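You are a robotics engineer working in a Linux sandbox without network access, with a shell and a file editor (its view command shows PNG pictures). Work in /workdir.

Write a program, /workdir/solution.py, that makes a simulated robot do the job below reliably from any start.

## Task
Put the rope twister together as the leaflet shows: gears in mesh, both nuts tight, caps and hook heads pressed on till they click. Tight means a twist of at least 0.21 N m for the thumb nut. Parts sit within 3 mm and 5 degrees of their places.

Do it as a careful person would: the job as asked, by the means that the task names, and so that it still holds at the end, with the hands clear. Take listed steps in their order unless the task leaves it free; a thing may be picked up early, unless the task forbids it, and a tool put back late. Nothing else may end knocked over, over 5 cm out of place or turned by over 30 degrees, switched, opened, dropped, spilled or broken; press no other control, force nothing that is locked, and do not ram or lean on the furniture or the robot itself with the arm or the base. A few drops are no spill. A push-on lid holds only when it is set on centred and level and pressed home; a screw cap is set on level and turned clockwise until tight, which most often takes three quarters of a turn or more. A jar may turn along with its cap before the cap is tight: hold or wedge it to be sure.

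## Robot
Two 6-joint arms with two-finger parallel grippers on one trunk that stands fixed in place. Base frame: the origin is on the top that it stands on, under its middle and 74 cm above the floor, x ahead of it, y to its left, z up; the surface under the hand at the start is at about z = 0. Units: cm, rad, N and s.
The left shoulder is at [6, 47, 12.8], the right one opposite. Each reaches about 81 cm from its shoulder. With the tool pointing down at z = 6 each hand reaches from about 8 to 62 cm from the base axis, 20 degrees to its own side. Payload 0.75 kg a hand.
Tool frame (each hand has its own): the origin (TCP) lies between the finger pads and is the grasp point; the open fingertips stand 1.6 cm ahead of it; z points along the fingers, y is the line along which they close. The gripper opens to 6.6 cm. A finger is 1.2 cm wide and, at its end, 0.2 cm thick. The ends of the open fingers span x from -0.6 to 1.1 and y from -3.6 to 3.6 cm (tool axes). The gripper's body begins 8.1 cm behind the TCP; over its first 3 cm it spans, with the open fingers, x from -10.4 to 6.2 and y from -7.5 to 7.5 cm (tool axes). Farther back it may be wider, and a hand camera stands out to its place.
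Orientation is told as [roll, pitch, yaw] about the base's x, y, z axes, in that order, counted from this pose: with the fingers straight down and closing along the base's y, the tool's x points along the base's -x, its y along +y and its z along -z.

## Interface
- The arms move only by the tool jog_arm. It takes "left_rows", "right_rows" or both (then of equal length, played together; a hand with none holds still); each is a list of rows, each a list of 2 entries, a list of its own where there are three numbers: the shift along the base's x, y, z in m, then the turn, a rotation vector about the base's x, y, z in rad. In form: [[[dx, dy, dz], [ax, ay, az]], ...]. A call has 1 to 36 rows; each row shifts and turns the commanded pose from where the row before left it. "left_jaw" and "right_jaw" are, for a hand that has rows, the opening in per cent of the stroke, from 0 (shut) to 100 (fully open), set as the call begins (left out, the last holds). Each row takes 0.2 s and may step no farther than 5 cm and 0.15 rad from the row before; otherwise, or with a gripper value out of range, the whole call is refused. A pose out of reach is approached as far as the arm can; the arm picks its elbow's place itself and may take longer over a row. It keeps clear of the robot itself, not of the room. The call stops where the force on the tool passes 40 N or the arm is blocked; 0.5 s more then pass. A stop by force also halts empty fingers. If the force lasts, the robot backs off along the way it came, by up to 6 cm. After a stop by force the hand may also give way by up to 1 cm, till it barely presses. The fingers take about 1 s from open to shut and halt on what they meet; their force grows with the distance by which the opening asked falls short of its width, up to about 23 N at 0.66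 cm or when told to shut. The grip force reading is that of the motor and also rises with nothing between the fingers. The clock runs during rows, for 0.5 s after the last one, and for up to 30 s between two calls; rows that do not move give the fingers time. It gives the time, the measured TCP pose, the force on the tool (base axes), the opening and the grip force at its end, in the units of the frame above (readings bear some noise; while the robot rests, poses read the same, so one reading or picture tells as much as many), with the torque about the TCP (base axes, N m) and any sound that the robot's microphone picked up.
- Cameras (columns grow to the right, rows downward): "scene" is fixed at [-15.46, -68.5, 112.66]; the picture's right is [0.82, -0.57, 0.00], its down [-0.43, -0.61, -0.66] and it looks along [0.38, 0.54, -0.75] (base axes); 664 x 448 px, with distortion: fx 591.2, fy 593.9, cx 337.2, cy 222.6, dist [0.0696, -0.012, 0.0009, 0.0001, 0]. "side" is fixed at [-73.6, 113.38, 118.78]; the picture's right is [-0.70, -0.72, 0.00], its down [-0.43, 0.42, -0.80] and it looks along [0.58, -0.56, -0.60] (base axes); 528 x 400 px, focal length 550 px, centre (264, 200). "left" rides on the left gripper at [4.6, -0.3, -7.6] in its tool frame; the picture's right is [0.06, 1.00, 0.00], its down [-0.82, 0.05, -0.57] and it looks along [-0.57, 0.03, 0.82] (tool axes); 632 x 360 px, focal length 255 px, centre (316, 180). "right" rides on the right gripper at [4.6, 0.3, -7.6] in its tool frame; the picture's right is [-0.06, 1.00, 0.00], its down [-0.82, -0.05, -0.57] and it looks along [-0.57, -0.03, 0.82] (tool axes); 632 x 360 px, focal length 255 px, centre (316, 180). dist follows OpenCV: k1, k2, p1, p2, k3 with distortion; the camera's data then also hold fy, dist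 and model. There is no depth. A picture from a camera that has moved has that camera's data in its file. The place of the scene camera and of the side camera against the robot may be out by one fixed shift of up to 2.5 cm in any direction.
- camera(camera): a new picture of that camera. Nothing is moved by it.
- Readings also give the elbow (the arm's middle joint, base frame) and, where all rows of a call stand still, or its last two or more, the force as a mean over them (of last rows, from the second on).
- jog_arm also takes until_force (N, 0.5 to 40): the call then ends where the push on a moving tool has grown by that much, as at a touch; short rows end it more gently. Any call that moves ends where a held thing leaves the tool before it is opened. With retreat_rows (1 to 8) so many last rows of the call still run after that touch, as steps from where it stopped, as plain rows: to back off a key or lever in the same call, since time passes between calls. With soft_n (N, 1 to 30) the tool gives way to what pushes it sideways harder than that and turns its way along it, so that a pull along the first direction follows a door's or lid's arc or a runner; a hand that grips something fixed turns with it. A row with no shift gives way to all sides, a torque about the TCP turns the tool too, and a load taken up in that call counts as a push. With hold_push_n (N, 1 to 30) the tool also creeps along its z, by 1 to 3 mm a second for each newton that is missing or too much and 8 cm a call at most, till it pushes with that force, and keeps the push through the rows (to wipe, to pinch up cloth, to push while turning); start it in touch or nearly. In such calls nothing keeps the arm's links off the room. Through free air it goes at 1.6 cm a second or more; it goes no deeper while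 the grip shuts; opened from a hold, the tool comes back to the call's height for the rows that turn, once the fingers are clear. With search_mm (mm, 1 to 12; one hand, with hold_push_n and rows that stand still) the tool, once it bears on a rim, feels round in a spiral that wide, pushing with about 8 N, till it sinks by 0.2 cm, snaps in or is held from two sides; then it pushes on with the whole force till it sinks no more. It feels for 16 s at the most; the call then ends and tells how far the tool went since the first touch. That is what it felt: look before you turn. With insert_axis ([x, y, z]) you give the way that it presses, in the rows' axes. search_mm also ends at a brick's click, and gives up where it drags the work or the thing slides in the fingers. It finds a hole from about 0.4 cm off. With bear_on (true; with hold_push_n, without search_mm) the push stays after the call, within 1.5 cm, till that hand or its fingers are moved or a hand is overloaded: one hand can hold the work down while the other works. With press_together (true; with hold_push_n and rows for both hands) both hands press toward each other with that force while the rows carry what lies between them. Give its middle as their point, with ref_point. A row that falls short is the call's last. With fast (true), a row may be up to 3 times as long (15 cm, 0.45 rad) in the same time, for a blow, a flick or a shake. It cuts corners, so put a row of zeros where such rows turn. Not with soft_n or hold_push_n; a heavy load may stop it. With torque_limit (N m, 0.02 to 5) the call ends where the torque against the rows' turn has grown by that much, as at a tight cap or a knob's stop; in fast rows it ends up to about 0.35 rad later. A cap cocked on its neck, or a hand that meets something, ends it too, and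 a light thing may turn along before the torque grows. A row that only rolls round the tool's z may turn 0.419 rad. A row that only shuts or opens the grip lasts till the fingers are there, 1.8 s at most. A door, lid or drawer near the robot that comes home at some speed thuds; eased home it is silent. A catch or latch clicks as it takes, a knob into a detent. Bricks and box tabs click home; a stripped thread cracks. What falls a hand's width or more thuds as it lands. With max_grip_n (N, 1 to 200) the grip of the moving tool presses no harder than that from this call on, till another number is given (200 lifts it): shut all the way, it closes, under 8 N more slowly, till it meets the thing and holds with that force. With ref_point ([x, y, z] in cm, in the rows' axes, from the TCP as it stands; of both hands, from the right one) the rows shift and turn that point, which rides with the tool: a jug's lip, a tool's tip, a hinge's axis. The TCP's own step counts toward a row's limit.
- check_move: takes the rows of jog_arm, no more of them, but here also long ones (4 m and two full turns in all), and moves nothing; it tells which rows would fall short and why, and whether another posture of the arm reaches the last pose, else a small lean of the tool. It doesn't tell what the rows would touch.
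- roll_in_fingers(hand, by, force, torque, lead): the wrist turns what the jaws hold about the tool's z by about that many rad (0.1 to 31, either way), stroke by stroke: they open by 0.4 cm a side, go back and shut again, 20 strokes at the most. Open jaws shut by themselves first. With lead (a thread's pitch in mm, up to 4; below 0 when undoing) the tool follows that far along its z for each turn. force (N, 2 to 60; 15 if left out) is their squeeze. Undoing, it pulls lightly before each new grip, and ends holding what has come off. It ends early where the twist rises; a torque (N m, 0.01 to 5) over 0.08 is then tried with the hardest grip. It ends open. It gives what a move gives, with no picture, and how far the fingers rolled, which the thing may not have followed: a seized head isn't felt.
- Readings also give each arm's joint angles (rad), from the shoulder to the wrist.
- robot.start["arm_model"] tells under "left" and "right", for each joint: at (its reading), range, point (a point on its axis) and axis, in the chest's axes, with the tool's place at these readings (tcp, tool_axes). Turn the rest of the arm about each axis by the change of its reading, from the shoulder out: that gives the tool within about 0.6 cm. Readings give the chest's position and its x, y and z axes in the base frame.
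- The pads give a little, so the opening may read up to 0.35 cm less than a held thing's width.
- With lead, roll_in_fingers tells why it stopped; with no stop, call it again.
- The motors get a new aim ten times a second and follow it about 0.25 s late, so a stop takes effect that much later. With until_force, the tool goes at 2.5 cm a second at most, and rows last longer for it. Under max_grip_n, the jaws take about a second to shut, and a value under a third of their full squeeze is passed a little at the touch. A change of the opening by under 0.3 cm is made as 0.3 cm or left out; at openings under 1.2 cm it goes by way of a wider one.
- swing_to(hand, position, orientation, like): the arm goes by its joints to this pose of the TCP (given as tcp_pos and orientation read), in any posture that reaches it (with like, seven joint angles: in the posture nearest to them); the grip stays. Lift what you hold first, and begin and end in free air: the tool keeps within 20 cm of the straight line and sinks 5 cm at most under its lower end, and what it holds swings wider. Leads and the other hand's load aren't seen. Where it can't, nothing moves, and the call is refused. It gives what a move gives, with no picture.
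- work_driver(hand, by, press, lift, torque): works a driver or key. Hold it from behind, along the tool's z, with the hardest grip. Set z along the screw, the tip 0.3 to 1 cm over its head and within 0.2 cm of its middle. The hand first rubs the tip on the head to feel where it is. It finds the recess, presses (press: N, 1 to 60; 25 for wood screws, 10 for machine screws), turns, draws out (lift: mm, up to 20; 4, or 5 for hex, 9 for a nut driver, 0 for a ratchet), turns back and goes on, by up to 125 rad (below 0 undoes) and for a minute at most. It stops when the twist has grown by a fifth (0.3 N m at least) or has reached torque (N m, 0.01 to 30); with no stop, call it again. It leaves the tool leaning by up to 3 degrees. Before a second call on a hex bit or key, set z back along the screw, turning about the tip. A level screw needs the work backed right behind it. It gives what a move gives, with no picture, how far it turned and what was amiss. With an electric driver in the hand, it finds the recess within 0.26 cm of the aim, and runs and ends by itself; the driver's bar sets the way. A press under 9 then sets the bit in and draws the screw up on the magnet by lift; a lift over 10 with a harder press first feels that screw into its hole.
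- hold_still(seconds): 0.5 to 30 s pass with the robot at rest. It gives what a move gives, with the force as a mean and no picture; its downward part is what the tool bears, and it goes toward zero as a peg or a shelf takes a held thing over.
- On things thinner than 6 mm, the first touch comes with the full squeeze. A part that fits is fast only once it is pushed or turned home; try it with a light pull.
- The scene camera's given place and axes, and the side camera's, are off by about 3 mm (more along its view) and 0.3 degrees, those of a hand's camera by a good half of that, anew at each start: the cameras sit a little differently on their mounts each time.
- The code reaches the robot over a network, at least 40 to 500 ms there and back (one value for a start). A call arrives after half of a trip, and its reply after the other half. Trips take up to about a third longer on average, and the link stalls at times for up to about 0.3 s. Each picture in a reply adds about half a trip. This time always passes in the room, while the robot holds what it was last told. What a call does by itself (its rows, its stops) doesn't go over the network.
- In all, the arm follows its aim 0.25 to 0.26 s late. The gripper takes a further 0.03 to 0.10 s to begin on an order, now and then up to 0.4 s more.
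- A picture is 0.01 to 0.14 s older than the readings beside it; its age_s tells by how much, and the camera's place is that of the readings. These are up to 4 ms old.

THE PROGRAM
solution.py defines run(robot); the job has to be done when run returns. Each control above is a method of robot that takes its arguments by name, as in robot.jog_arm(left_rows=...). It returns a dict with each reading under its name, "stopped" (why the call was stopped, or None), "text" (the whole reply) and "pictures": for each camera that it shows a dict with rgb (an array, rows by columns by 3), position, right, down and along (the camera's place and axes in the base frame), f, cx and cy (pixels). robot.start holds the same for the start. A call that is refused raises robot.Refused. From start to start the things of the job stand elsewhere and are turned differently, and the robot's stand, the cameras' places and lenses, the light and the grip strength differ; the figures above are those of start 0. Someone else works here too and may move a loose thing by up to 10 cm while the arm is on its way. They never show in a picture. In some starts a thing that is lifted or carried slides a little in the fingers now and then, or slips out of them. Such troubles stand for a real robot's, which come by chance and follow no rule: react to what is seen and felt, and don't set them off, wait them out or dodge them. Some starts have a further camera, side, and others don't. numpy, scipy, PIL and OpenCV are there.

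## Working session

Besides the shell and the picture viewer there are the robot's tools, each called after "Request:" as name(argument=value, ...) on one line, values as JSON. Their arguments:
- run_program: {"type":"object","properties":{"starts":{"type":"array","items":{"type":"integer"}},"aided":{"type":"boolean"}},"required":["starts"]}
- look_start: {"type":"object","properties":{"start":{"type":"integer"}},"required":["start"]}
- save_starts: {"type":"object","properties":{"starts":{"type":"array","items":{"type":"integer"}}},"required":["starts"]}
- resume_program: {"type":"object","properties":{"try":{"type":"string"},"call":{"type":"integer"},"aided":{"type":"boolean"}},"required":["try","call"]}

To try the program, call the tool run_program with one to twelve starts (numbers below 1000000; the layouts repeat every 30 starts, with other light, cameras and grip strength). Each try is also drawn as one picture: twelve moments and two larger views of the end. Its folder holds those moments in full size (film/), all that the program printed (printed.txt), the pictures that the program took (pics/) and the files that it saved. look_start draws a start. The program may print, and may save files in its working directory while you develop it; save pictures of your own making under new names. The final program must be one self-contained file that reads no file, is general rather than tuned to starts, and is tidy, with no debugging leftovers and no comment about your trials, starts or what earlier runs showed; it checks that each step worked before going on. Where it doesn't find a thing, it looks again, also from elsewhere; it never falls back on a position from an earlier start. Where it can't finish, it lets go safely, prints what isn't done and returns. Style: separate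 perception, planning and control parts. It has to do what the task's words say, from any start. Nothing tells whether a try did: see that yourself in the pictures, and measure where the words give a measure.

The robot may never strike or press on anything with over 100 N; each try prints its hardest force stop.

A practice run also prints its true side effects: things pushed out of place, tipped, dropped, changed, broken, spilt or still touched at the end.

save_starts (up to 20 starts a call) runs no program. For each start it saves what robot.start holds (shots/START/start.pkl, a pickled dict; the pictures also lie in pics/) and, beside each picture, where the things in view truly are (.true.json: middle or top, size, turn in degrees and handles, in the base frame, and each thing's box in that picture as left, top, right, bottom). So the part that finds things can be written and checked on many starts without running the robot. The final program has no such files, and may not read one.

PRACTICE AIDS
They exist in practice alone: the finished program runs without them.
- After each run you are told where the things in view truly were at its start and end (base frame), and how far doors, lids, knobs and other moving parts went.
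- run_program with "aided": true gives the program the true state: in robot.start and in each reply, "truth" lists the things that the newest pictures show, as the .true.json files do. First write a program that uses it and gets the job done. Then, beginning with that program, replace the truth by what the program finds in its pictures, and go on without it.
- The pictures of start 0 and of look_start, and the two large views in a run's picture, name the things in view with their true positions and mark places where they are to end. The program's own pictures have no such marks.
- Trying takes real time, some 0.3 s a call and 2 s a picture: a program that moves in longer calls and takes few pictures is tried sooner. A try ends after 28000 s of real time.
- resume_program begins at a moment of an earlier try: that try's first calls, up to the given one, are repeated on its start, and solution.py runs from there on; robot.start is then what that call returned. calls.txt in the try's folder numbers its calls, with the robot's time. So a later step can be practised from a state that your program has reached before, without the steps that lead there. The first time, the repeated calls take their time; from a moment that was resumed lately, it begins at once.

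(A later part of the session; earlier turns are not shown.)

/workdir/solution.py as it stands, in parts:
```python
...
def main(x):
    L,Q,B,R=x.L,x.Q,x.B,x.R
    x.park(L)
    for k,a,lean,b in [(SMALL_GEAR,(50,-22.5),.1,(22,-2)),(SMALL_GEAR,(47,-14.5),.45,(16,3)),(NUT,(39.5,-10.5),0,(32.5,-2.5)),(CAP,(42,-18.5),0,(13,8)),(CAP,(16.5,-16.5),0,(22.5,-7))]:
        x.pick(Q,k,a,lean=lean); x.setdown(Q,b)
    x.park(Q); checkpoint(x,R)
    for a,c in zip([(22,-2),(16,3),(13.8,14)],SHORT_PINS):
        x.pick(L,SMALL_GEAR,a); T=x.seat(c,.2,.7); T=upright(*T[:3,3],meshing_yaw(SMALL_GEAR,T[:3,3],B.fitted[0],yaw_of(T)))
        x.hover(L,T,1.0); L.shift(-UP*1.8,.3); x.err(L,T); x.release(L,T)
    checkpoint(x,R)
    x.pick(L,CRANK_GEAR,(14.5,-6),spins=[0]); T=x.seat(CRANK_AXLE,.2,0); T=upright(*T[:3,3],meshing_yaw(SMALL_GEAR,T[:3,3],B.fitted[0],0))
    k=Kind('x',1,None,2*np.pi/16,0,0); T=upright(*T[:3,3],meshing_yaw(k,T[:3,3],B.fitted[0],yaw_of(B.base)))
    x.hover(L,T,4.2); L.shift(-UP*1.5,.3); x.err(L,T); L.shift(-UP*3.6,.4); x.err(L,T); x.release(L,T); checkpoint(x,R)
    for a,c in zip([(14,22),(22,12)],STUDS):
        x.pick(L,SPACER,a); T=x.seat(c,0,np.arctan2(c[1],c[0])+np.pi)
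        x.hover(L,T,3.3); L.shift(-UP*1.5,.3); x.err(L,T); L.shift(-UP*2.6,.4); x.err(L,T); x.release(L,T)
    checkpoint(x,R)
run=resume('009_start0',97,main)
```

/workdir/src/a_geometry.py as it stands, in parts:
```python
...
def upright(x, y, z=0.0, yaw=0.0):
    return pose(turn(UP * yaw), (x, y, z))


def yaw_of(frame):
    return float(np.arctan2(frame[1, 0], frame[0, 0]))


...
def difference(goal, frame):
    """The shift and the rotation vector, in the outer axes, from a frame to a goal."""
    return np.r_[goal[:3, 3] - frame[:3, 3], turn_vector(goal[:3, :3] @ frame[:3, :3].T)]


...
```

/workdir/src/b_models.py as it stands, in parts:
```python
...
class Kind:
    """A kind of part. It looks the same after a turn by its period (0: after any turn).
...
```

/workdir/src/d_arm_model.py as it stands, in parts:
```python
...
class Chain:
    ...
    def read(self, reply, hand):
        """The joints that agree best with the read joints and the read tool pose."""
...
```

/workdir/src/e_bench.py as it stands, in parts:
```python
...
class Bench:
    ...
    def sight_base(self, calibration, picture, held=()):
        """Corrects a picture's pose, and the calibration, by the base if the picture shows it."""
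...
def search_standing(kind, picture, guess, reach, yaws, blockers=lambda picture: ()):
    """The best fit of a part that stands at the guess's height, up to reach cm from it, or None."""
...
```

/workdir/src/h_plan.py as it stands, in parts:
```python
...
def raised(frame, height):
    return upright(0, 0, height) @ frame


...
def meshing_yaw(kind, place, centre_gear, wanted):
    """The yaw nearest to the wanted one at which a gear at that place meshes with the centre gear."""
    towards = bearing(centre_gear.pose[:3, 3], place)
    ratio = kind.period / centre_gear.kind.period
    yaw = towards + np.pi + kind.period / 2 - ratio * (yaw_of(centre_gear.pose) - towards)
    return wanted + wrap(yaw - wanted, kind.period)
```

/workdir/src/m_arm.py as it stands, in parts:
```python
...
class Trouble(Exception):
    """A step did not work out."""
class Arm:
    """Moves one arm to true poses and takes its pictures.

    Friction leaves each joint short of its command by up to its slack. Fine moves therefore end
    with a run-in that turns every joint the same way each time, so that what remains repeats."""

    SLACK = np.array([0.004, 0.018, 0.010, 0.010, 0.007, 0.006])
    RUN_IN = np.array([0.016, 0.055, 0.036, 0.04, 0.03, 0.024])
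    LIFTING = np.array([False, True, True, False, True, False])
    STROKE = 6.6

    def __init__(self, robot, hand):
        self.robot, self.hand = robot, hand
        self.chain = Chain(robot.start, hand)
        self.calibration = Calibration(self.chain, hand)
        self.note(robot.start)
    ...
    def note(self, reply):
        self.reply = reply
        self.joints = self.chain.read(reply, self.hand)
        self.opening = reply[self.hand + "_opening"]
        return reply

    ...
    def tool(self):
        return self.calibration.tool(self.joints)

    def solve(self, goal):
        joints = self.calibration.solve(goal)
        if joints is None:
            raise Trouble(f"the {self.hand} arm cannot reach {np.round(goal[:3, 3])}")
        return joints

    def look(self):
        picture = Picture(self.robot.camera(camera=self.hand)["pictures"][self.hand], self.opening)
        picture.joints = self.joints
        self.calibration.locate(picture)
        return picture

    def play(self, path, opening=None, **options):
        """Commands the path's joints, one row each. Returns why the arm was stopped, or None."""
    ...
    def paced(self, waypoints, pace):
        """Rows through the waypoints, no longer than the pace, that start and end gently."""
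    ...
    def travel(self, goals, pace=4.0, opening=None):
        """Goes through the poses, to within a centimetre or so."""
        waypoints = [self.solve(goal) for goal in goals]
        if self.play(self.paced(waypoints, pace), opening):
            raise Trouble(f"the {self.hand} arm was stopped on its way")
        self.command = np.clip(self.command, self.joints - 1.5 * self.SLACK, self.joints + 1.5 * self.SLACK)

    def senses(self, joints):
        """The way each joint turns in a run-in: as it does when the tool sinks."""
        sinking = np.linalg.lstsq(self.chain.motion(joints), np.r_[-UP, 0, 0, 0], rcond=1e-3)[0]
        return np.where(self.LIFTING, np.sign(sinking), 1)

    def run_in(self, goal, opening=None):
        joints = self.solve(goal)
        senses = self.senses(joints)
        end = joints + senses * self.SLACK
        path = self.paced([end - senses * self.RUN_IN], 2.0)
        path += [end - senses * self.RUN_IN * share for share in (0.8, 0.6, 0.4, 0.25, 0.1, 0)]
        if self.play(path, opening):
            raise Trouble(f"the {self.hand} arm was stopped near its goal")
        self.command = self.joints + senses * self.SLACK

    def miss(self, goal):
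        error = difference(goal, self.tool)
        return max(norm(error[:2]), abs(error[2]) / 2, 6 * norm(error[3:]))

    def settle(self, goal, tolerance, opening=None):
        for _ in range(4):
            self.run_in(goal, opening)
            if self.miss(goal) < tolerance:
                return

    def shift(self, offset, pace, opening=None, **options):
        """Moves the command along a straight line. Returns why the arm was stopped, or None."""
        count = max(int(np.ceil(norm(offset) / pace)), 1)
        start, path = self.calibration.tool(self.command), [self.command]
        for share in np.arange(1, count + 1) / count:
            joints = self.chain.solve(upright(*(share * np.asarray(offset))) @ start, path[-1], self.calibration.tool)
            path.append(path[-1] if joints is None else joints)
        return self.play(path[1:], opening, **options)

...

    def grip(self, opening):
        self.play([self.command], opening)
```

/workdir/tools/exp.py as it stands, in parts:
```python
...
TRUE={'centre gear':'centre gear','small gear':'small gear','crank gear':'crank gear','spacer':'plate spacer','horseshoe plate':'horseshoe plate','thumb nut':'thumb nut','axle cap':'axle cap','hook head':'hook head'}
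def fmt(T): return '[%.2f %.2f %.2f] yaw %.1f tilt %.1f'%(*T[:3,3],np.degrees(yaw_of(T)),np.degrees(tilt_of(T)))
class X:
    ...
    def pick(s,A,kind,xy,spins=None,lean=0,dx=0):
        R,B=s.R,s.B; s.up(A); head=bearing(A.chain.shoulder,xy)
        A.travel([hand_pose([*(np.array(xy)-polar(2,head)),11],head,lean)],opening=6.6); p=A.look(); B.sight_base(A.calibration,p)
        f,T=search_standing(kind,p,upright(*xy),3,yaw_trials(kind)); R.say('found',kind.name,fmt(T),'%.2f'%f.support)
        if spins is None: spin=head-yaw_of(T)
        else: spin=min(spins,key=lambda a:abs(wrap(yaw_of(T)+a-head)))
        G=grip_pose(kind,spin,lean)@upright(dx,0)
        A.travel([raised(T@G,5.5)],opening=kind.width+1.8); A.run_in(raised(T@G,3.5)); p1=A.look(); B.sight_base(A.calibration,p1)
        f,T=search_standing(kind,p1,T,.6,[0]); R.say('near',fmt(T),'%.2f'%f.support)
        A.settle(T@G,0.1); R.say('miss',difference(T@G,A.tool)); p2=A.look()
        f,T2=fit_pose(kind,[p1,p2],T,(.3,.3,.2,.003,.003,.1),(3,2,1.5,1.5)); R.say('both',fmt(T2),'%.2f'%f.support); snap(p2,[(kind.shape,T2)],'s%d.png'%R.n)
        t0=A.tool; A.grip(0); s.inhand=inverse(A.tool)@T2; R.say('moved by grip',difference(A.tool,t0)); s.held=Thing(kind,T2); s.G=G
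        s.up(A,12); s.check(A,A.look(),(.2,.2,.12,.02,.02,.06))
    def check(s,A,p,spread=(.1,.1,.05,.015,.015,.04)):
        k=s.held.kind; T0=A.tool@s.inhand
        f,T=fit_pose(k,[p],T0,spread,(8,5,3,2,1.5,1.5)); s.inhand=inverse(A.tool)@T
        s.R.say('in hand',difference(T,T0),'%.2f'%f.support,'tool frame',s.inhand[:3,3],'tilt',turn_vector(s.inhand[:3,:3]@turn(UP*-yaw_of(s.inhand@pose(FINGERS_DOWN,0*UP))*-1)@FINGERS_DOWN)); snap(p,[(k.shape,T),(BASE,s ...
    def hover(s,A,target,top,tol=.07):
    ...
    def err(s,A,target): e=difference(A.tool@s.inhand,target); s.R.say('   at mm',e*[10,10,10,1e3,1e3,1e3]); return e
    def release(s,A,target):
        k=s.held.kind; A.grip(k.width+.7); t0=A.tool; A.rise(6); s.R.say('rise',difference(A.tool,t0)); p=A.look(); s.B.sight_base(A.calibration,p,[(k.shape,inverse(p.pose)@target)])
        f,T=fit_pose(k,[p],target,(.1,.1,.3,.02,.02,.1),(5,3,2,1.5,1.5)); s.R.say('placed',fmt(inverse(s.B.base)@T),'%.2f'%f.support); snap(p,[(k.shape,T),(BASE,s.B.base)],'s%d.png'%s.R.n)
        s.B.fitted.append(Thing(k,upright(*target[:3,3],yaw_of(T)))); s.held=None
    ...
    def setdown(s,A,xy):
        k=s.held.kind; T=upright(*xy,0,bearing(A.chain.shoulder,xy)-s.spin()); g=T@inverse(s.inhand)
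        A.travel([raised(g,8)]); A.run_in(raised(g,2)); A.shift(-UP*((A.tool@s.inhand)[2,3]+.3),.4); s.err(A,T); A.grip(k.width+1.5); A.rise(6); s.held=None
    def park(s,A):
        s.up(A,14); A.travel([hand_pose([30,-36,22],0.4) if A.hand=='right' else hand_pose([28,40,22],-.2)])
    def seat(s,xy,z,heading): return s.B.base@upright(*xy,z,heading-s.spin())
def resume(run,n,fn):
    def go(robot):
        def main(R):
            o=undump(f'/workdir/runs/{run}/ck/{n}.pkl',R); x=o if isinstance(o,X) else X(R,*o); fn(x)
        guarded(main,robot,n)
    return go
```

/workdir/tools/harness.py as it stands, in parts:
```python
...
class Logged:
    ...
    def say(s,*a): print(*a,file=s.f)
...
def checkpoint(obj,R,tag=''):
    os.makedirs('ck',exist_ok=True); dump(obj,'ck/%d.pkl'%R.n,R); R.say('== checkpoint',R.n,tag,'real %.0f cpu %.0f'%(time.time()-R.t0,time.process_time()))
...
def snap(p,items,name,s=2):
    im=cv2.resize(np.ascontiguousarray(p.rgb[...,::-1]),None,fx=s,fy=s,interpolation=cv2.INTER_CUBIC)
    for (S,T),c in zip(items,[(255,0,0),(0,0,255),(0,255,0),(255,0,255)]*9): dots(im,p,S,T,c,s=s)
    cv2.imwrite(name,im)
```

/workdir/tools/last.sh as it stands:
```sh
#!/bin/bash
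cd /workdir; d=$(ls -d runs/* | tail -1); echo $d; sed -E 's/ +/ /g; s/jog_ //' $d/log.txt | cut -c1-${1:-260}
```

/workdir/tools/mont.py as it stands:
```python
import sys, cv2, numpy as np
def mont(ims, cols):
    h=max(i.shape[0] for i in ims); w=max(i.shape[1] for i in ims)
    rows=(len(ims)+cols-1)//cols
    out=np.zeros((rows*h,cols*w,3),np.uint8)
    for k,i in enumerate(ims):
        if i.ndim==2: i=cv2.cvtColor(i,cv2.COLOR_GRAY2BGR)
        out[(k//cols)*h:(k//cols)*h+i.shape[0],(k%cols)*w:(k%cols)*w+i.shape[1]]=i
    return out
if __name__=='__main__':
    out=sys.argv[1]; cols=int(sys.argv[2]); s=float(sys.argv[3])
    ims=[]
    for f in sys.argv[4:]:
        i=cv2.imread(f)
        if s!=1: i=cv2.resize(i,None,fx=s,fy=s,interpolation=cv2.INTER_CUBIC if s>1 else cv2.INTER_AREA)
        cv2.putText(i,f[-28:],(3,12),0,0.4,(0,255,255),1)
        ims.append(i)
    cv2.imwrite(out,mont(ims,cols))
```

View /workdir/tmp/m.png

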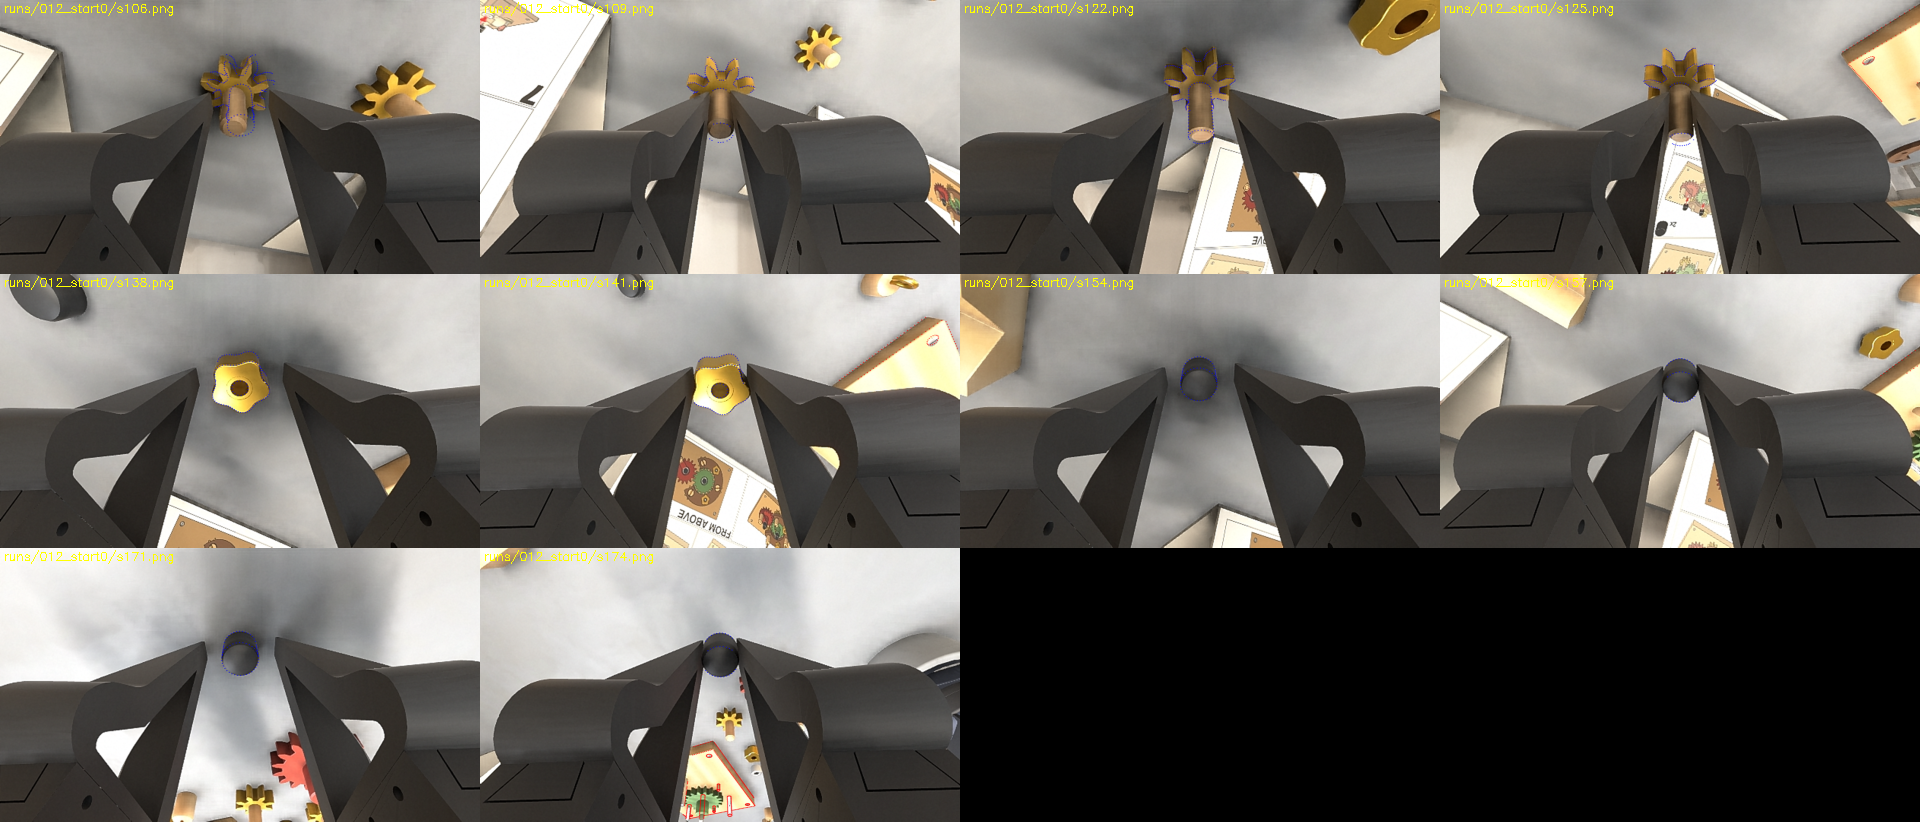

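```bash
cd /workdir && python - <<'E'
p='/workdir/src/m_arm.py'; s=open(p).read()
a=s.index("    def senses(self"); b=s.index("    def miss(self")
s=s[:a]+'''    def senses(self, joints):
        """The way each joint turns in a run-in: as when the tool sinks, and so that sideways moves cancel."""
        motion = self.chain.motion(joints)
        senses = np.where(self.LIFTING, np.sign(np.linalg.lstsq(motion, np.r_[-UP, 0, 0, 0], rcond=1e-3)[0]), 1)
        senses[3] = -1 if motion[:3, 0] @ motion[:3, 3] > 0 else 1
        return senses

    def line(self, start, offsets, joints):
        """The joints for the tool's pose moved by each offset in turn; they stay where it is out of reach."""
        path = [joints]
        for offset in offsets:
            found = self.chain.solve(upright(*offset) @ start, path[-1], self.calibration.tool)
            path.append(path[-1] if found is None else found)
        return np.array(path[1:])

    def run_in(self, goal, opening=None):
        joints = self.solve(goal)
        senses = self.senses(joints)
        path = self.line(goal, self.RUN_IN[:, None] * UP, joints)
        path -= senses * self.SWERVE * np.clip(2 * self.RUN_IN / self.RUN_IN[-1] - 0.6, 0, 1)[:, None]
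        back = self.paced([path[-1] - senses * self.SLACK], 2.0)
        if self.play(back + list(path[::-1] + senses * self.SLACK), opening):
            raise Trouble(f"the {self.hand} arm was stopped near its goal")
        self.command = self.joints + senses * self.SLACK

'''+s[b:]
s=s.replace("    RUN_IN = np.array([0.016, 0.055, 0.036, 0.04, 0.03, 0.024])","    SWERVE = np.array([0.005, 0.006, 0.0, 0.014, 0.0, 0.012])\n    RUN_IN = np.array([0.0, 0.2, 0.5, 0.9, 1.3, 1.7, 2.1])")
a=s.index("    def shift(self"); b=s.index("    def grip(self")
s=s[:a]+'''    def sink(self, depth, pace=0.35, **options):
        """Goes on straight down after a run-in. Returns why the arm was stopped, or None."""
        slack = self.senses(self.joints) * self.SLACK
        steps = np.linspace(0, depth, int(depth / pace) + 2)[1:]
        joints = self.command - slack
        return self.play(self.line(self.calibration.tool(joints), -steps[:, None] * UP, joints) + slack, **options)

    def rise(self, height, pace=1.2):
        """Goes straight up from where the tool is, first taking up the slack of the joints that reverse."""
        slack = -self.senses(self.joints) * self.SLACK * self.LIFTING
        steps = np.linspace(0, height, int(height / pace) + 2)
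        if self.play(self.line(self.tool, steps[:, None] * UP, self.joints) + slack):
            raise Trouble(f"the {self.hand} arm was stopped as it rose")

'''+s[b:]
open(p,'w').write(s)
p='/workdir/tools/exp.py'; s=open(p).read()
a=s.index("        A.travel([raised(T@G,5.5)]"); b=s.index("p2=A.look()")
s=s[:a]+'''        h=(4.1 if kind is HOOK else 3.4 if kind is CRANK_GEAR else kind.shape.height)-kind.grip[2]+1.0
        A.travel([raised(T@G,h+2.5)],opening=kind.width+2); A.run_in(raised(T@G,h+.7)); p1=A.look(); B.sight_base(A.calibration,p1)
        f,T=search_standing(kind,p1,upright(*T[:2,3],0,yaw_of(T)),.6,[0]); R.say('near',fmt(T),'%.2f'%f.support)
        A.settle(raised(T@G,h),0.12); A.sink((A.tool[2,3]-(T@G)[2,3])-.05,.6); R.say('miss',difference(T@G,A.tool)); '''+s[b:]
s=s.replace("A.shift(-UP*((A.tool@s.inhand)[2,3]+.3),.4)","A.sink((A.tool@s.inhand)[2,3]+.3)")
open(p,'w').write(s)
s=open('/workdir/solution.py').read()
import re
s=re.sub(r"L.shift\(-UP\*([0-9.]+),\.\d\)",r"L.sink(\1)",s)
a=s.index("    x.park(L)"); b=s.index("    for a,c in zip([(22,-2)")
s=s[:a]+s[b:]
s=s.replace("resume('009_start0',97","resume('012_start0',181")
open('/workdir/solution.py','w').write(s)
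E
```

```text
(no output)
```

Request:
resume_program(try="012_start0", call=181, aided=true)

```text
start 0: the program ran to its end; ended at 391 s after 62 calls; force stops 0; side effects: none; picture: runs/013_start0/film.png
truly, at the start (base frame, cm): centre gear middle [43.3, 28.7, 1.7], turned -22.0 degrees; crank gear middle [15.3, -5.4, 3.2], turned 108.0 degrees; horseshoe plate middle [41.5, 44.6, 0.5], turned 70.0 degrees; small gear middle [14.5, 14.4, 2.0], turned -165.0 degrees; small gear middle [50.2, -22.9, 2.0], turned 91.0 degrees; small gear middle [47.1, -14.8, 2.0], turned -169.0 degrees; plate spacer middle [14.9, 22.3, 0.7], turned 126.0 degrees; plate spacer middle [22.6, 12.3, 0.7], turned -148.0 degrees; hook head middle [27.5, 36.1, 2.1], turned 37.0 degrees; hook head middle [28.6, -4.0, 2.1], turned 110.0 degrees; hook head middle [25.3, 30.3, 2.1], turned -17.0 degrees; thumb nut middle [21.5, 6.9, 0.9], turned -101.0 degrees; axle cap middle [16.9, -16.6, 0.8], turned 61.0 degrees; thumb nut middle [39.8, -10.7, 0.9], turned 122.0 degrees; axle cap middle [42.1, -18.8, 0.8], turned -101.0 degrees; rope twister leaflet middle [61.5, 10.7, 13.3], turned -90.0 degrees
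truly, at the end (base frame, cm): centre gear middle [34.5, 14.7, 3.5], turned -44.0 degrees; crank gear middle [15.3, -5.4, 3.2], turned 108.0 degrees; horseshoe plate middle [41.5, 44.6, 0.5], turned 70.0 degrees; small gear middle [30.0, 12.2, 3.8], turned -141.0 degrees; small gear middle [39.0, 12.2, 3.8], turned 159.0 degrees; small gear middle [34.5, 19.9, 3.8], turned -81.0 degrees; plate spacer middle [14.9, 22.3, 0.7], turned 126.0 degrees; plate spacer middle [22.6, 12.3, 0.7], turned -148.0 degrees; hook head middle [27.5, 36.1, 2.1], turned 37.0 degrees; hook head middle [28.6, -4.0, 2.1], turned 110.0 degrees; thumb nut middle [21.5, 6.9, 0.9], turned -101.0 degrees; axle cap middle [22.7, -6.5, 0.8], turned 57.0 degrees; thumb nut middle [32.8, -2.4, 0.9], turned 135.0 degrees; guide bridge middle [31.5, -30.8, 1.1], turned -90.0 degrees; grooved backer middle [44.5, -31.0, 1.5], turned -90.0 degrees; dowel blank middle [47.0, -52.7, 2.8], turned -90.0 degrees
m_arm.py", line 82, in travel
    waypoints = [self.solve(goal) for goal in goals]
                 ~~~~~~~~~~^^^^^^
  File "/workdir/src/m_arm.py", line 43, in solve
    raise Trouble(f"the {self.hand} arm cannot reach {np.round(goal[:3, 3])}")
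core.Trouble: the left arm cannot reach [15. -6.  9.]
```

```bash
cd /workdir && tools/last.sh 200 | grep -v '^#.* op [0-9.]* $' | grep -v '^sight\|^near\|^both'; d=$(ls -d runs/* | tail -1); python tools/mont.py tmp/m.png 4 0.38 $(ls -v $d/s*.png | tail -16)
```

```text
runs/013_start0
found small gear [21.75 -2.20 0.00] yaw -1.5 tilt 0.4 0.89
miss [ 0.043 -0.083 -0.123 0.003 0.002 -0.002]
moved by grip [ 0.014 0.062 -0.112 0.003 -0.003 -0. ]
in hand [-0.005 -0. -0.123 0.031 0.031 -0.006] 0.83 tool frame [ 0.152 -0.037 3.37 ] tilt [0.025 0.038 0. ]
in hand [ 0.003 0.026 -0.019 0.027 0.013 0.007] 0.81 tool frame [ 0.168 -0.016 3.389] tilt [0.015 0.065 0.001]
err mm [-1.655 0.148 11.132 22.61 10.775 8.658]
err mm [-0.146 -0.436 -0.129 -0.568 -0.97 -3.005]
 at mm [ 0.657 -0.718 -0.797 -3.186 -5.621 -3.795]
rise [-0.007 -0.155 5.77 0.003 0.01 0.002]
placed [2.61 4.52 0.18] yaw 113.9 tilt 0.4 0.88
found small gear [15.82 3.06 -0.09] yaw 6.4 tilt 0.4 0.95
miss [-0.001 -0.193 -0.033 0.001 0.001 0.001]
moved by grip [-0.014 0.058 -0.166 0.005 -0.002 0.001]
in hand [ 0.021 -0. -0.098 -0.004 0.011 -0.012] 0.83 tool frame [ 0.044 -0.035 3.127] tilt [ 0.018 -0.011 -0. ]
in hand [-0.024 0.003 0.004 0.001 -0.001 -0.002] 0.71 tool frame [ 0.067 -0.043 3.124] tilt [ 0.017 -0.011 -0. ]
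err mm [-0.234 1.644 11.829 6.999 -3.202 1.808]
err mm [ 0.101 -0.654 0.696 -0.552 -5.454 1.787]
 at mm [ 0.123 -0.537 -0.923 0.523 -5.401 0.269]
rise [-0.015 -0.15 5.95 -0.003 0.008 0.004]
placed [-5.19 0.03 0.12] yaw 144.3 tilt 0.5 0.91
found small gear [13.48 13.48 -0.01] yaw 17.4 tilt 0.4 0.92
miss [ 0.092 -0.125 -0.135 0.006 -0. 0.004]
moved by grip [ 0.032 0.049 -0.202 0.002 -0.003 -0. ]
in hand [-0.022 -0.051 -0.177 -0.002 0.002 0.001] 0.81 tool frame [ 0.09 -0.015 3.321] tilt [0.006 0.002 0. ]
in hand [ 0.003 0.008 -0.009 0.001 0.003 0.001] 0.72 tool frame [ 0.096 -0.008 3.33 ] tilt [0.008 0.004 0. ]
err mm [-1.107 0.006 7.942 4.557 1.598 1.875]
err mm [ 0.407 0.163 -0.111 0.852 -2.375 1.1 ]
 at mm [ 0.138 -0.24 -1.873 1.325 -1.72 -0.268]
rise [ 0.021 -0.208 5.93 0.002 0.01 0.005]
placed [2.59 -4.49 0.18] yaw 128.5 tilt 0.6 0.90
== checkpoint 241 real 51 cpu 4
found crank gear [15.08 -6.52 0.09] yaw 109.6 tilt 0.4 0.84
Traceback (most recent call last):
 File "/workdir/tools/harness.py", line 48, in guarded
 try: fn(R)
 ~~^^^
 File "/workdir/tools/exp.py", line 53, in main
 o=undump(f'/workdir/runs/{run}/ck/{n}.pkl',R); x=o if isinstance(o,X) else X(R,*o); fn(x)
 ~~^^^
 File "solution.py", line 9, in main
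 x.pick(L,CRANK_GEAR,(14.5,-6),spins=[0]); T=x.seat(CRANK_AXLE,.2,0); T=upright(*T[:3,3],meshing_yaw(SMALL_GEAR,T[:3,3],B.fitted[0],0))
 ~~~~~~^^^^^^^^^^^^^^^^^^^^^^^^^^^^^^^^^^
 File "/workdir/tools/exp.py", line 17, in pick
 A.travel([raised(T@G,h+2.5)],opening=kind.width+2); A.run_in(raised(T@G,h+.7)); p1=A.look(); B.sight_base(A.calibration,p1)
 ~~~~~~~~^^^^^^^^^^^^^^^^^^^^^^^^^^^^^^^^^^^^^^^^^^
 File "/workdir/src/m_arm.py", line 82, in travel
 waypoints = [self.solve(goal) for goal in goals]
 ~~~~~~~~~~^^^^^^
 File "/workdir/src/m_arm.py", line 43, in solve
 raise Trouble(f"the {self.hand} arm cannot reach {np.round(goal[:3, 3])}")
core.Trouble: the left arm cannot reach [15. -6. 9.]

real 53 cpu 5
```

View /workdir/tmp/m.png

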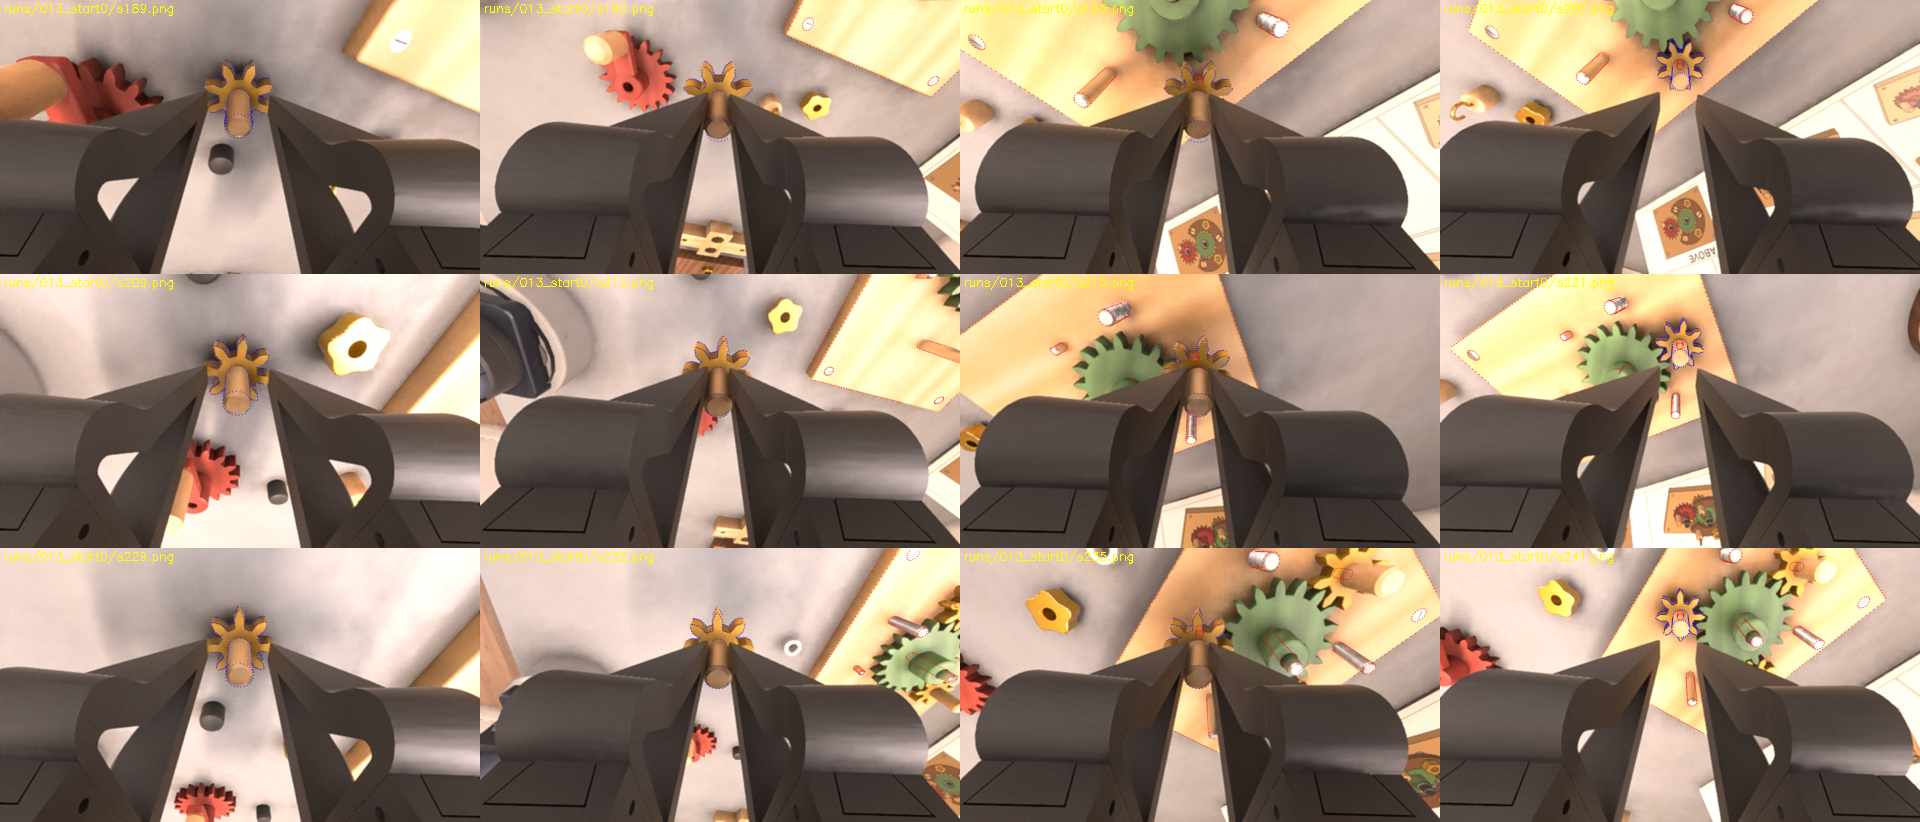

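```bash
cd /workdir && cat > solution.py <<'E'
import sys; sys.path.insert(0,'/workdir/tools')
from exp import *
def main(x):
    L,Q,B,R=x.L,x.Q,x.B,x.R
    x.pick(L,CRANK_GEAR,(14.5,-6),spins=[.35,-.35]); T=x.seat(CRANK_AXLE,.2,0)
    k=Kind('x',1,None,2*np.pi/16,0,0); T=upright(*T[:3,3],meshing_yaw(k,T[:3,3],B.fitted[0],yaw_of(B.base)))
    x.hover(L,T,4.2); L.sink(1.5); x.err(L,T); L.sink(3.5); x.err(L,T); x.release(L,T); checkpoint(x,R)
    for a,c in zip([(14,22),(22,12)],STUDS):
        x.pick(L,SPACER,a); T=x.seat(c,0,np.arctan2(c[1],c[0])+np.pi)
        x.hover(L,T,3.3); L.sink(1.5); x.err(L,T); L.sink(2.5); x.err(L,T); x.release(L,T)
    checkpoint(x,R)
    x.pick(L,HORSESHOE,(39.5,43.5),spins=[np.pi/2,-np.pi/2]); T=B.base@upright(0,0,1.3,np.pi)
    x.hover(L,T,2.9); checkpoint(x,R)
    for i in range(4): L.sink(.9); x.err(L,T)
    x.release(L,T); checkpoint(x,R)
run=resume('013_start0',241,main)
E
```

```text
(no output)
```

Request:
resume_program(try="013_start0", call=241, aided=true)

```text
start 0: the program ran to its end; ended at 534 s after 88 calls; force stops 0; side effects: none; picture: runs/014_start0/film.png
truly, at the start (base frame, cm): centre gear middle [43.3, 28.7, 1.7], turned -22.0 degrees; crank gear middle [15.3, -5.4, 3.2], turned 108.0 degrees; horseshoe plate middle [41.5, 44.6, 0.5], turned 70.0 degrees; small gear middle [14.5, 14.4, 2.0], turned -165.0 degrees; small gear middle [50.2, -22.9, 2.0], turned 91.0 degrees; small gear middle [47.1, -14.8, 2.0], turned -169.0 degrees; plate spacer middle [14.9, 22.3, 0.7], turned 126.0 degrees; plate spacer middle [22.6, 12.3, 0.7], turned -148.0 degrees; hook head middle [27.5, 36.1, 2.1], turned 37.0 degrees; hook head middle [28.6, -4.0, 2.1], turned 110.0 degrees; hook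 head middle [25.3, 30.3, 2.1], turned -17.0 degrees; thumb nut middle [21.5, 6.9, 0.9], turned -101.0 degrees; axle cap middle [16.9, -16.6, 0.8], turned 61.0 degrees; thumb nut middle [39.8, -10.7, 0.9], turned 122.0 degrees; axle cap middle [42.1, -18.8, 0.8], turned -101.0 degrees; rope twister leaflet middle [61.5, 10.7, 13.3], turned -90.0 degrees
truly, at the end (base frame, cm): centre gear middle [34.5, 14.7, 3.5], turned -44.0 degrees; crank gear middle [34.5, 7.6, 5.0], turned -86.0 degrees; horseshoe plate middle [34.5, 15.6, 3.6], turned -90.0 degrees; small gear middle [30.0, 12.2, 3.8], turned -141.0 degrees; small gear middle [39.0, 12.2, 3.8], turned 159.0 degrees; small gear middle [34.5, 19.9, 3.8], turned -81.0 degrees; plate spacer middle [39.0, 17.3, 2.5], turned 50.0 degrees; plate spacer middle [29.9, 17.4, 2.5], turned -111.0 degrees; hook head middle [27.5, 36.1, 2.1], turned 37.0 degrees; hook head middle [28.6, -4.0, 2.1], turned 110.0 degrees; hook head middle [25.3, 30.3, 2.1], turned -17.0 degrees; thumb nut middle [21.5, 6.9, 0.9], turned -101.0 degrees; axle cap middle [22.7, -6.5, 0.8], turned 57.0 degrees; thumb nut middle [32.8, -2.4, 0.9], turned 135.0 degrees; axle cap middle [13.9, 8.5, 0.8], turned -56.0 degrees; guide bridge middle [31.5, -30.8, 1.1], turned -90.0 degrees
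```

```bash
cd /workdir && tools/last.sh 200 | grep -v '^#.* op [0-9.]* $' | grep -v '^sight T\|^near\|^both'; d=$(ls -d runs/* | tail -1); python tools/mont.py tmp/m.png 4 0.38 $(ls -v $d/s*.png | tail -16)
```

```text
runs/014_start0
found crank gear [15.08 -6.54 0.13] yaw 109.7 tilt 0.5 0.80
miss [ 0.029 -0.066 0.033 -0.003 -0.002 0.005]
moved by grip [-0.035 0.116 -0.296 0.002 0.001 -0. ]
in hand [ 0.035 0.055 -0.072 -0.007 -0.004 0.004] 0.80 tool frame [0.469 0.003 2.808] tilt [-0.003 0.015 -0. ]
in hand [-0.002 0.001 0.018 -0.001 0.002 -0.001] 0.71 tool frame [0.471 0.002 2.79 ] tilt [-0.001 0.015 -0. ]
err mm [ 1.938 1.494 12.209 14.029 -14.932 12.739]
err mm [ 0.154 0.575 0.1 -5.811 1.837 0.995]
 at mm [ 0.127 -0.096 33.274 -7.284 -0.053 -0.756]
 at mm [ 0.222 -0.227 -0.326 -3.925 -6.283 -2.08 ]
rise [ 0.088 -0.119 5.714 0.008 0.009 0.001]
placed [6.78 -0.02 0.25] yaw 4.1 tilt 1.6 0.77
== checkpoint 262 real 25 cpu 2
found spacer [13.58 21.55 0.13] yaw -0.5 tilt 0.1 0.90
miss [ 0.077 -0.132 -0.044 -0.002 0.004 -0. ]
moved by grip [-0.05 0.033 -0.116 0.003 0.002 -0. ]
in hand [-0.051 -0.101 -0.132 -0.022 -0.011 0. ] 0.76 tool frame [-0.03 0.007 2.109] tilt [ 0. -0.032 0. ]
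in hand [-0.01 0.006 0.038 -0.005 0.006 0. ] 0.90 tool frame [-0.034 -0.004 2.071] tilt [-0.001 -0.039 0. ]
err mm [ 1.587 -1.25 3.54 3.205 25.242 -0.637]
err mm [-0.624 -0.212 0.386 -3.112 0.387 -2.369]
 at mm [-0.26 -0.797 22.982 -3.922 1.43 -3.522]
 at mm [-0.758 -0.504 -0.421 -4.496 0.395 -7.26 ]
rise [ 0.131 -0.111 5.837 0.006 0.007 0.005]
placed [-2.57 4.50 0.08] yaw 11.8 tilt 2.0 0.68
found spacer [21.68 11.88 0.11] yaw -0.4 tilt 0.1 0.89
miss [ 0.058 -0.034 -0.098 0.003 -0.002 -0.003]
moved by grip [-0.077 0.093 -0.167 0.002 -0.002 0.001]
in hand [-0.047 -0.083 -0.147 0.042 0.027 0. ] 0.81 tool frame [ 0.011 -0.007 2.193] tilt [0.006 0.046 0.001]
in hand [-0.006 -0.006 0.036 -0.001 -0.03 -0. ] 0.64 tool frame [ 0.012 -0.014 2.157] tilt [-0.006 0.019 0. ]
err mm [ 0.069 2.171 9.191 14.709 -33.602 4.741]
err mm [ 0.533 -0.201 0.489 -4.164 -2.455 0.864]
 at mm [ 0.065 -0.026 23.103 -4.074 -2.173 1.121]
 at mm [-0.147 -0.261 -1.107 -3.719 -2.002 -1.145]
rise [-0.05 -0.15 5.958 -0.004 0.005 -0.001]
placed [-2.62 -4.54 -0.07] yaw 125.0 tilt 2.1 0.72
== checkpoint 305 real 62 cpu 5
found horseshoe plate [39.76 45.54 -0.08] yaw -108.5 tilt 0.1 0.97
miss [ 0.036 -0.025 -0.059 -0. -0.002 0.001]
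moved by grip [-0.057 -0.033 -0.101 0.004 -0.002 0.001]
in hand [-0.033 -0.038 -0.015 0.005 -0.005 0.002] 0.90 tool frame [0.247 5.198 1.868] tilt [-0.002 -0.004 0. ]
in hand [ 0.004 -0.003 -0.006 0.001 -0.002 -0. ] 0.86 tool frame [0.25 5.201 1.874] tilt [-0. -0.002 0. ]
err mm [ 1.265 -2.276 0.61 14.377 22.694 -8.383]
err mm [-0.384 -0.307 0.762 -2.47 -2.52 3.077]
== checkpoint 322 real 80 cpu 7
 at mm [-0.157 -0.145 26.041 -1.727 -2.178 3.338]
 at mm [-0.415 0.036 16.69 -1.01 -0.086 3.056]
 at mm [-0.533 -0.175 8.358 -1.221 -1.214 1.53 ]
 at mm [-0.612 -0.131 -0.134 -2.121 -2.132 0.344]
rise [ 0.06 -0.172 6.031 -0.002 0.009 0.004]
placed [0.01 -0.02 1.27] yaw 179.8 tilt 1.4 0.79
== checkpoint 329 real 85 cpu 7
real 85 cpu 7
```

View /workdir/tmp/m.png

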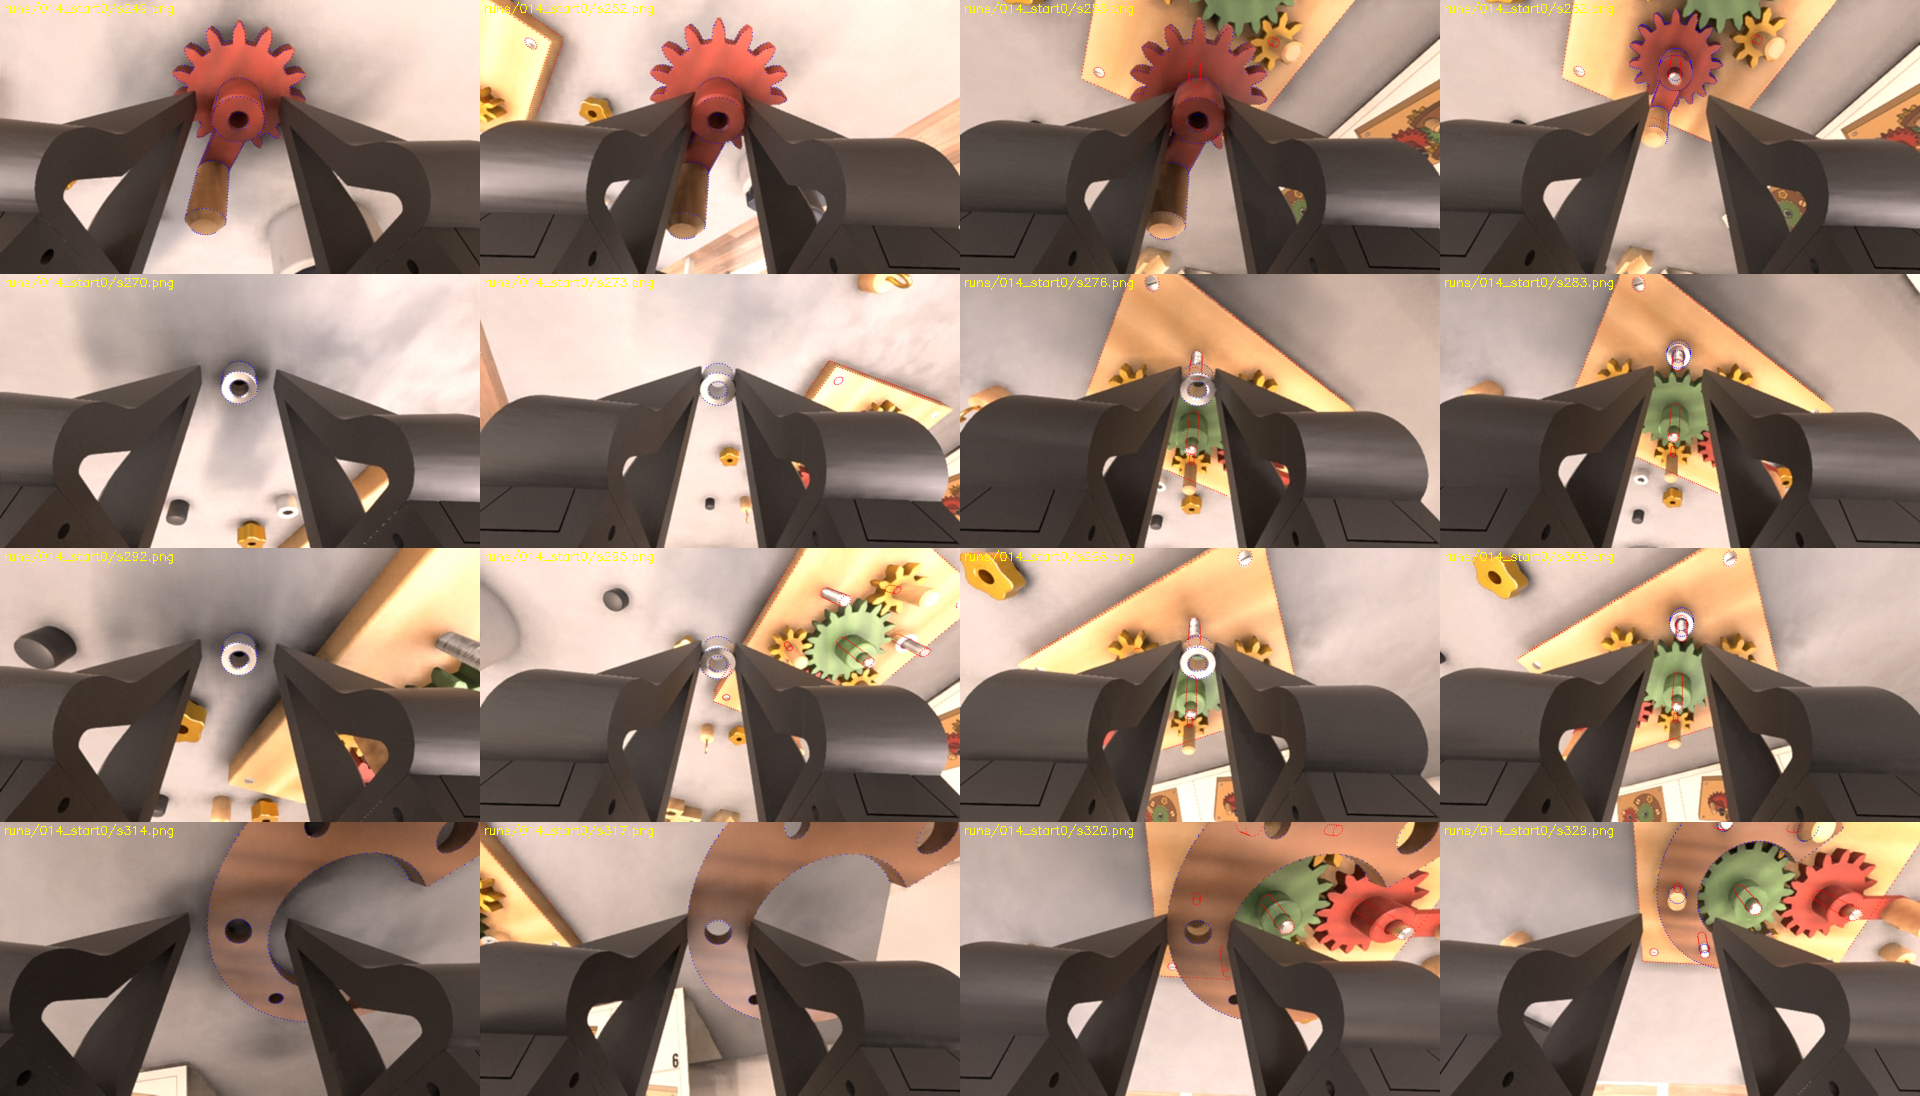

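```bash
cd /workdir
cat > solution.py <<'E'
import sys; sys.path.insert(0,'/workdir/tools')
from exp import *
def main(x):
    L,Q,B,R=x.L,x.Q,x.B,x.R
    x.pick(L,NUT,(21,6.5)); c=STUDS[0]; T=x.seat(c,2.3,np.arctan2(c[1],c[0])+np.pi+1.2)
    x.hover(L,T,1.0); checkpoint(x,R)
    L.sink(1.2); x.err(L,T); x.check(L,L.look())
    for i in range(3):
        L.note(R.jog_arm(left_rows=[[[0,0,0],[0,0,-.15]]]*7,hold_push_n=4,torque_limit=.15)); x.err(L,T); R.say(L.reply['left_moment'])
    for i in range(3):
        L.note(R.roll_in_fingers(hand='left',by=6.28,lead=1.25,torque=.25)); x.err(L,T); snap(L.look(),[],'s%d.png'%R.n)
run=resume('014_start0',329,main)
E
```

```text
(no output)
```

Request:
resume_program(try="014_start0", call=329, aided=true)

```text
start 0: the program ran to its end; ended at 703 s after 29 calls; force stops 0; side effects: none; picture: runs/015_start0/film.png
truly, at the start (base frame, cm): centre gear middle [43.3, 28.7, 1.7], turned -22.0 degrees; crank gear middle [15.3, -5.4, 3.2], turned 108.0 degrees; horseshoe plate middle [41.5, 44.6, 0.5], turned 70.0 degrees; small gear middle [14.5, 14.4, 2.0], turned -165.0 degrees; small gear middle [50.2, -22.9, 2.0], turned 91.0 degrees; small gear middle [47.1, -14.8, 2.0], turned -169.0 degrees; plate spacer middle [14.9, 22.3, 0.7], turned 126.0 degrees; plate spacer middle [22.6, 12.3, 0.7], turned -148.0 degrees; hook head middle [27.5, 36.1, 2.1], turned 37.0 degrees; hook head middle [28.6, -4.0, 2.1], turned 110.0 degrees; hook head middle [25.3, 30.3, 2.1], turned -17.0 degrees; thumb nut middle [21.5, 6.9, 0.9], turned -101.0 degrees; axle cap middle [16.9, -16.6, 0.8], turned 61.0 degrees; thumb nut middle [39.8, -10.7, 0.9], turned 122.0 degrees; axle cap middle [42.1, -18.8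, 0.8], turned -101.0 degrees; rope twister leaflet middle [61.5, 10.7, 13.3], turned -90.0 degrees
truly, at the end (base frame, cm): centre gear middle [34.5, 14.7, 3.5], turned -44.0 degrees; crank gear middle [34.5, 7.6, 5.0], turned -86.0 degrees; horseshoe plate middle [34.5, 15.6, 3.6], turned -90.0 degrees; small gear middle [30.0, 12.2, 3.8], turned -141.0 degrees; small gear middle [39.0, 12.2, 3.8], turned 159.0 degrees; small gear middle [34.5, 19.9, 3.8], turned -81.0 degrees; plate spacer middle [39.0, 17.3, 2.5], turned 50.0 degrees; plate spacer middle [29.9, 17.4, 2.5], turned -111.0 degrees; hook head middle [27.5, 36.1, 2.1], turned 37.0 degrees; hook head middle [28.6, -4.0, 2.1], turned 110.0 degrees; hook head middle [25.3, 30.3, 2.1], turned -17.0 degrees; thumb nut middle [39.0, 17.4, 5.3], turned 145.0 degrees; axle cap middle [22.7, -6.5, 0.8], turned 57.0 degrees; thumb nut middle [32.8, -2.4, 0.9], turned 135.0 degrees; axle cap middle [13.9, 8.5, 0.8], turned -56.0 degrees; guide bridge middle [31.5, -30.8, 1.1], turned -90.0 degrees
```

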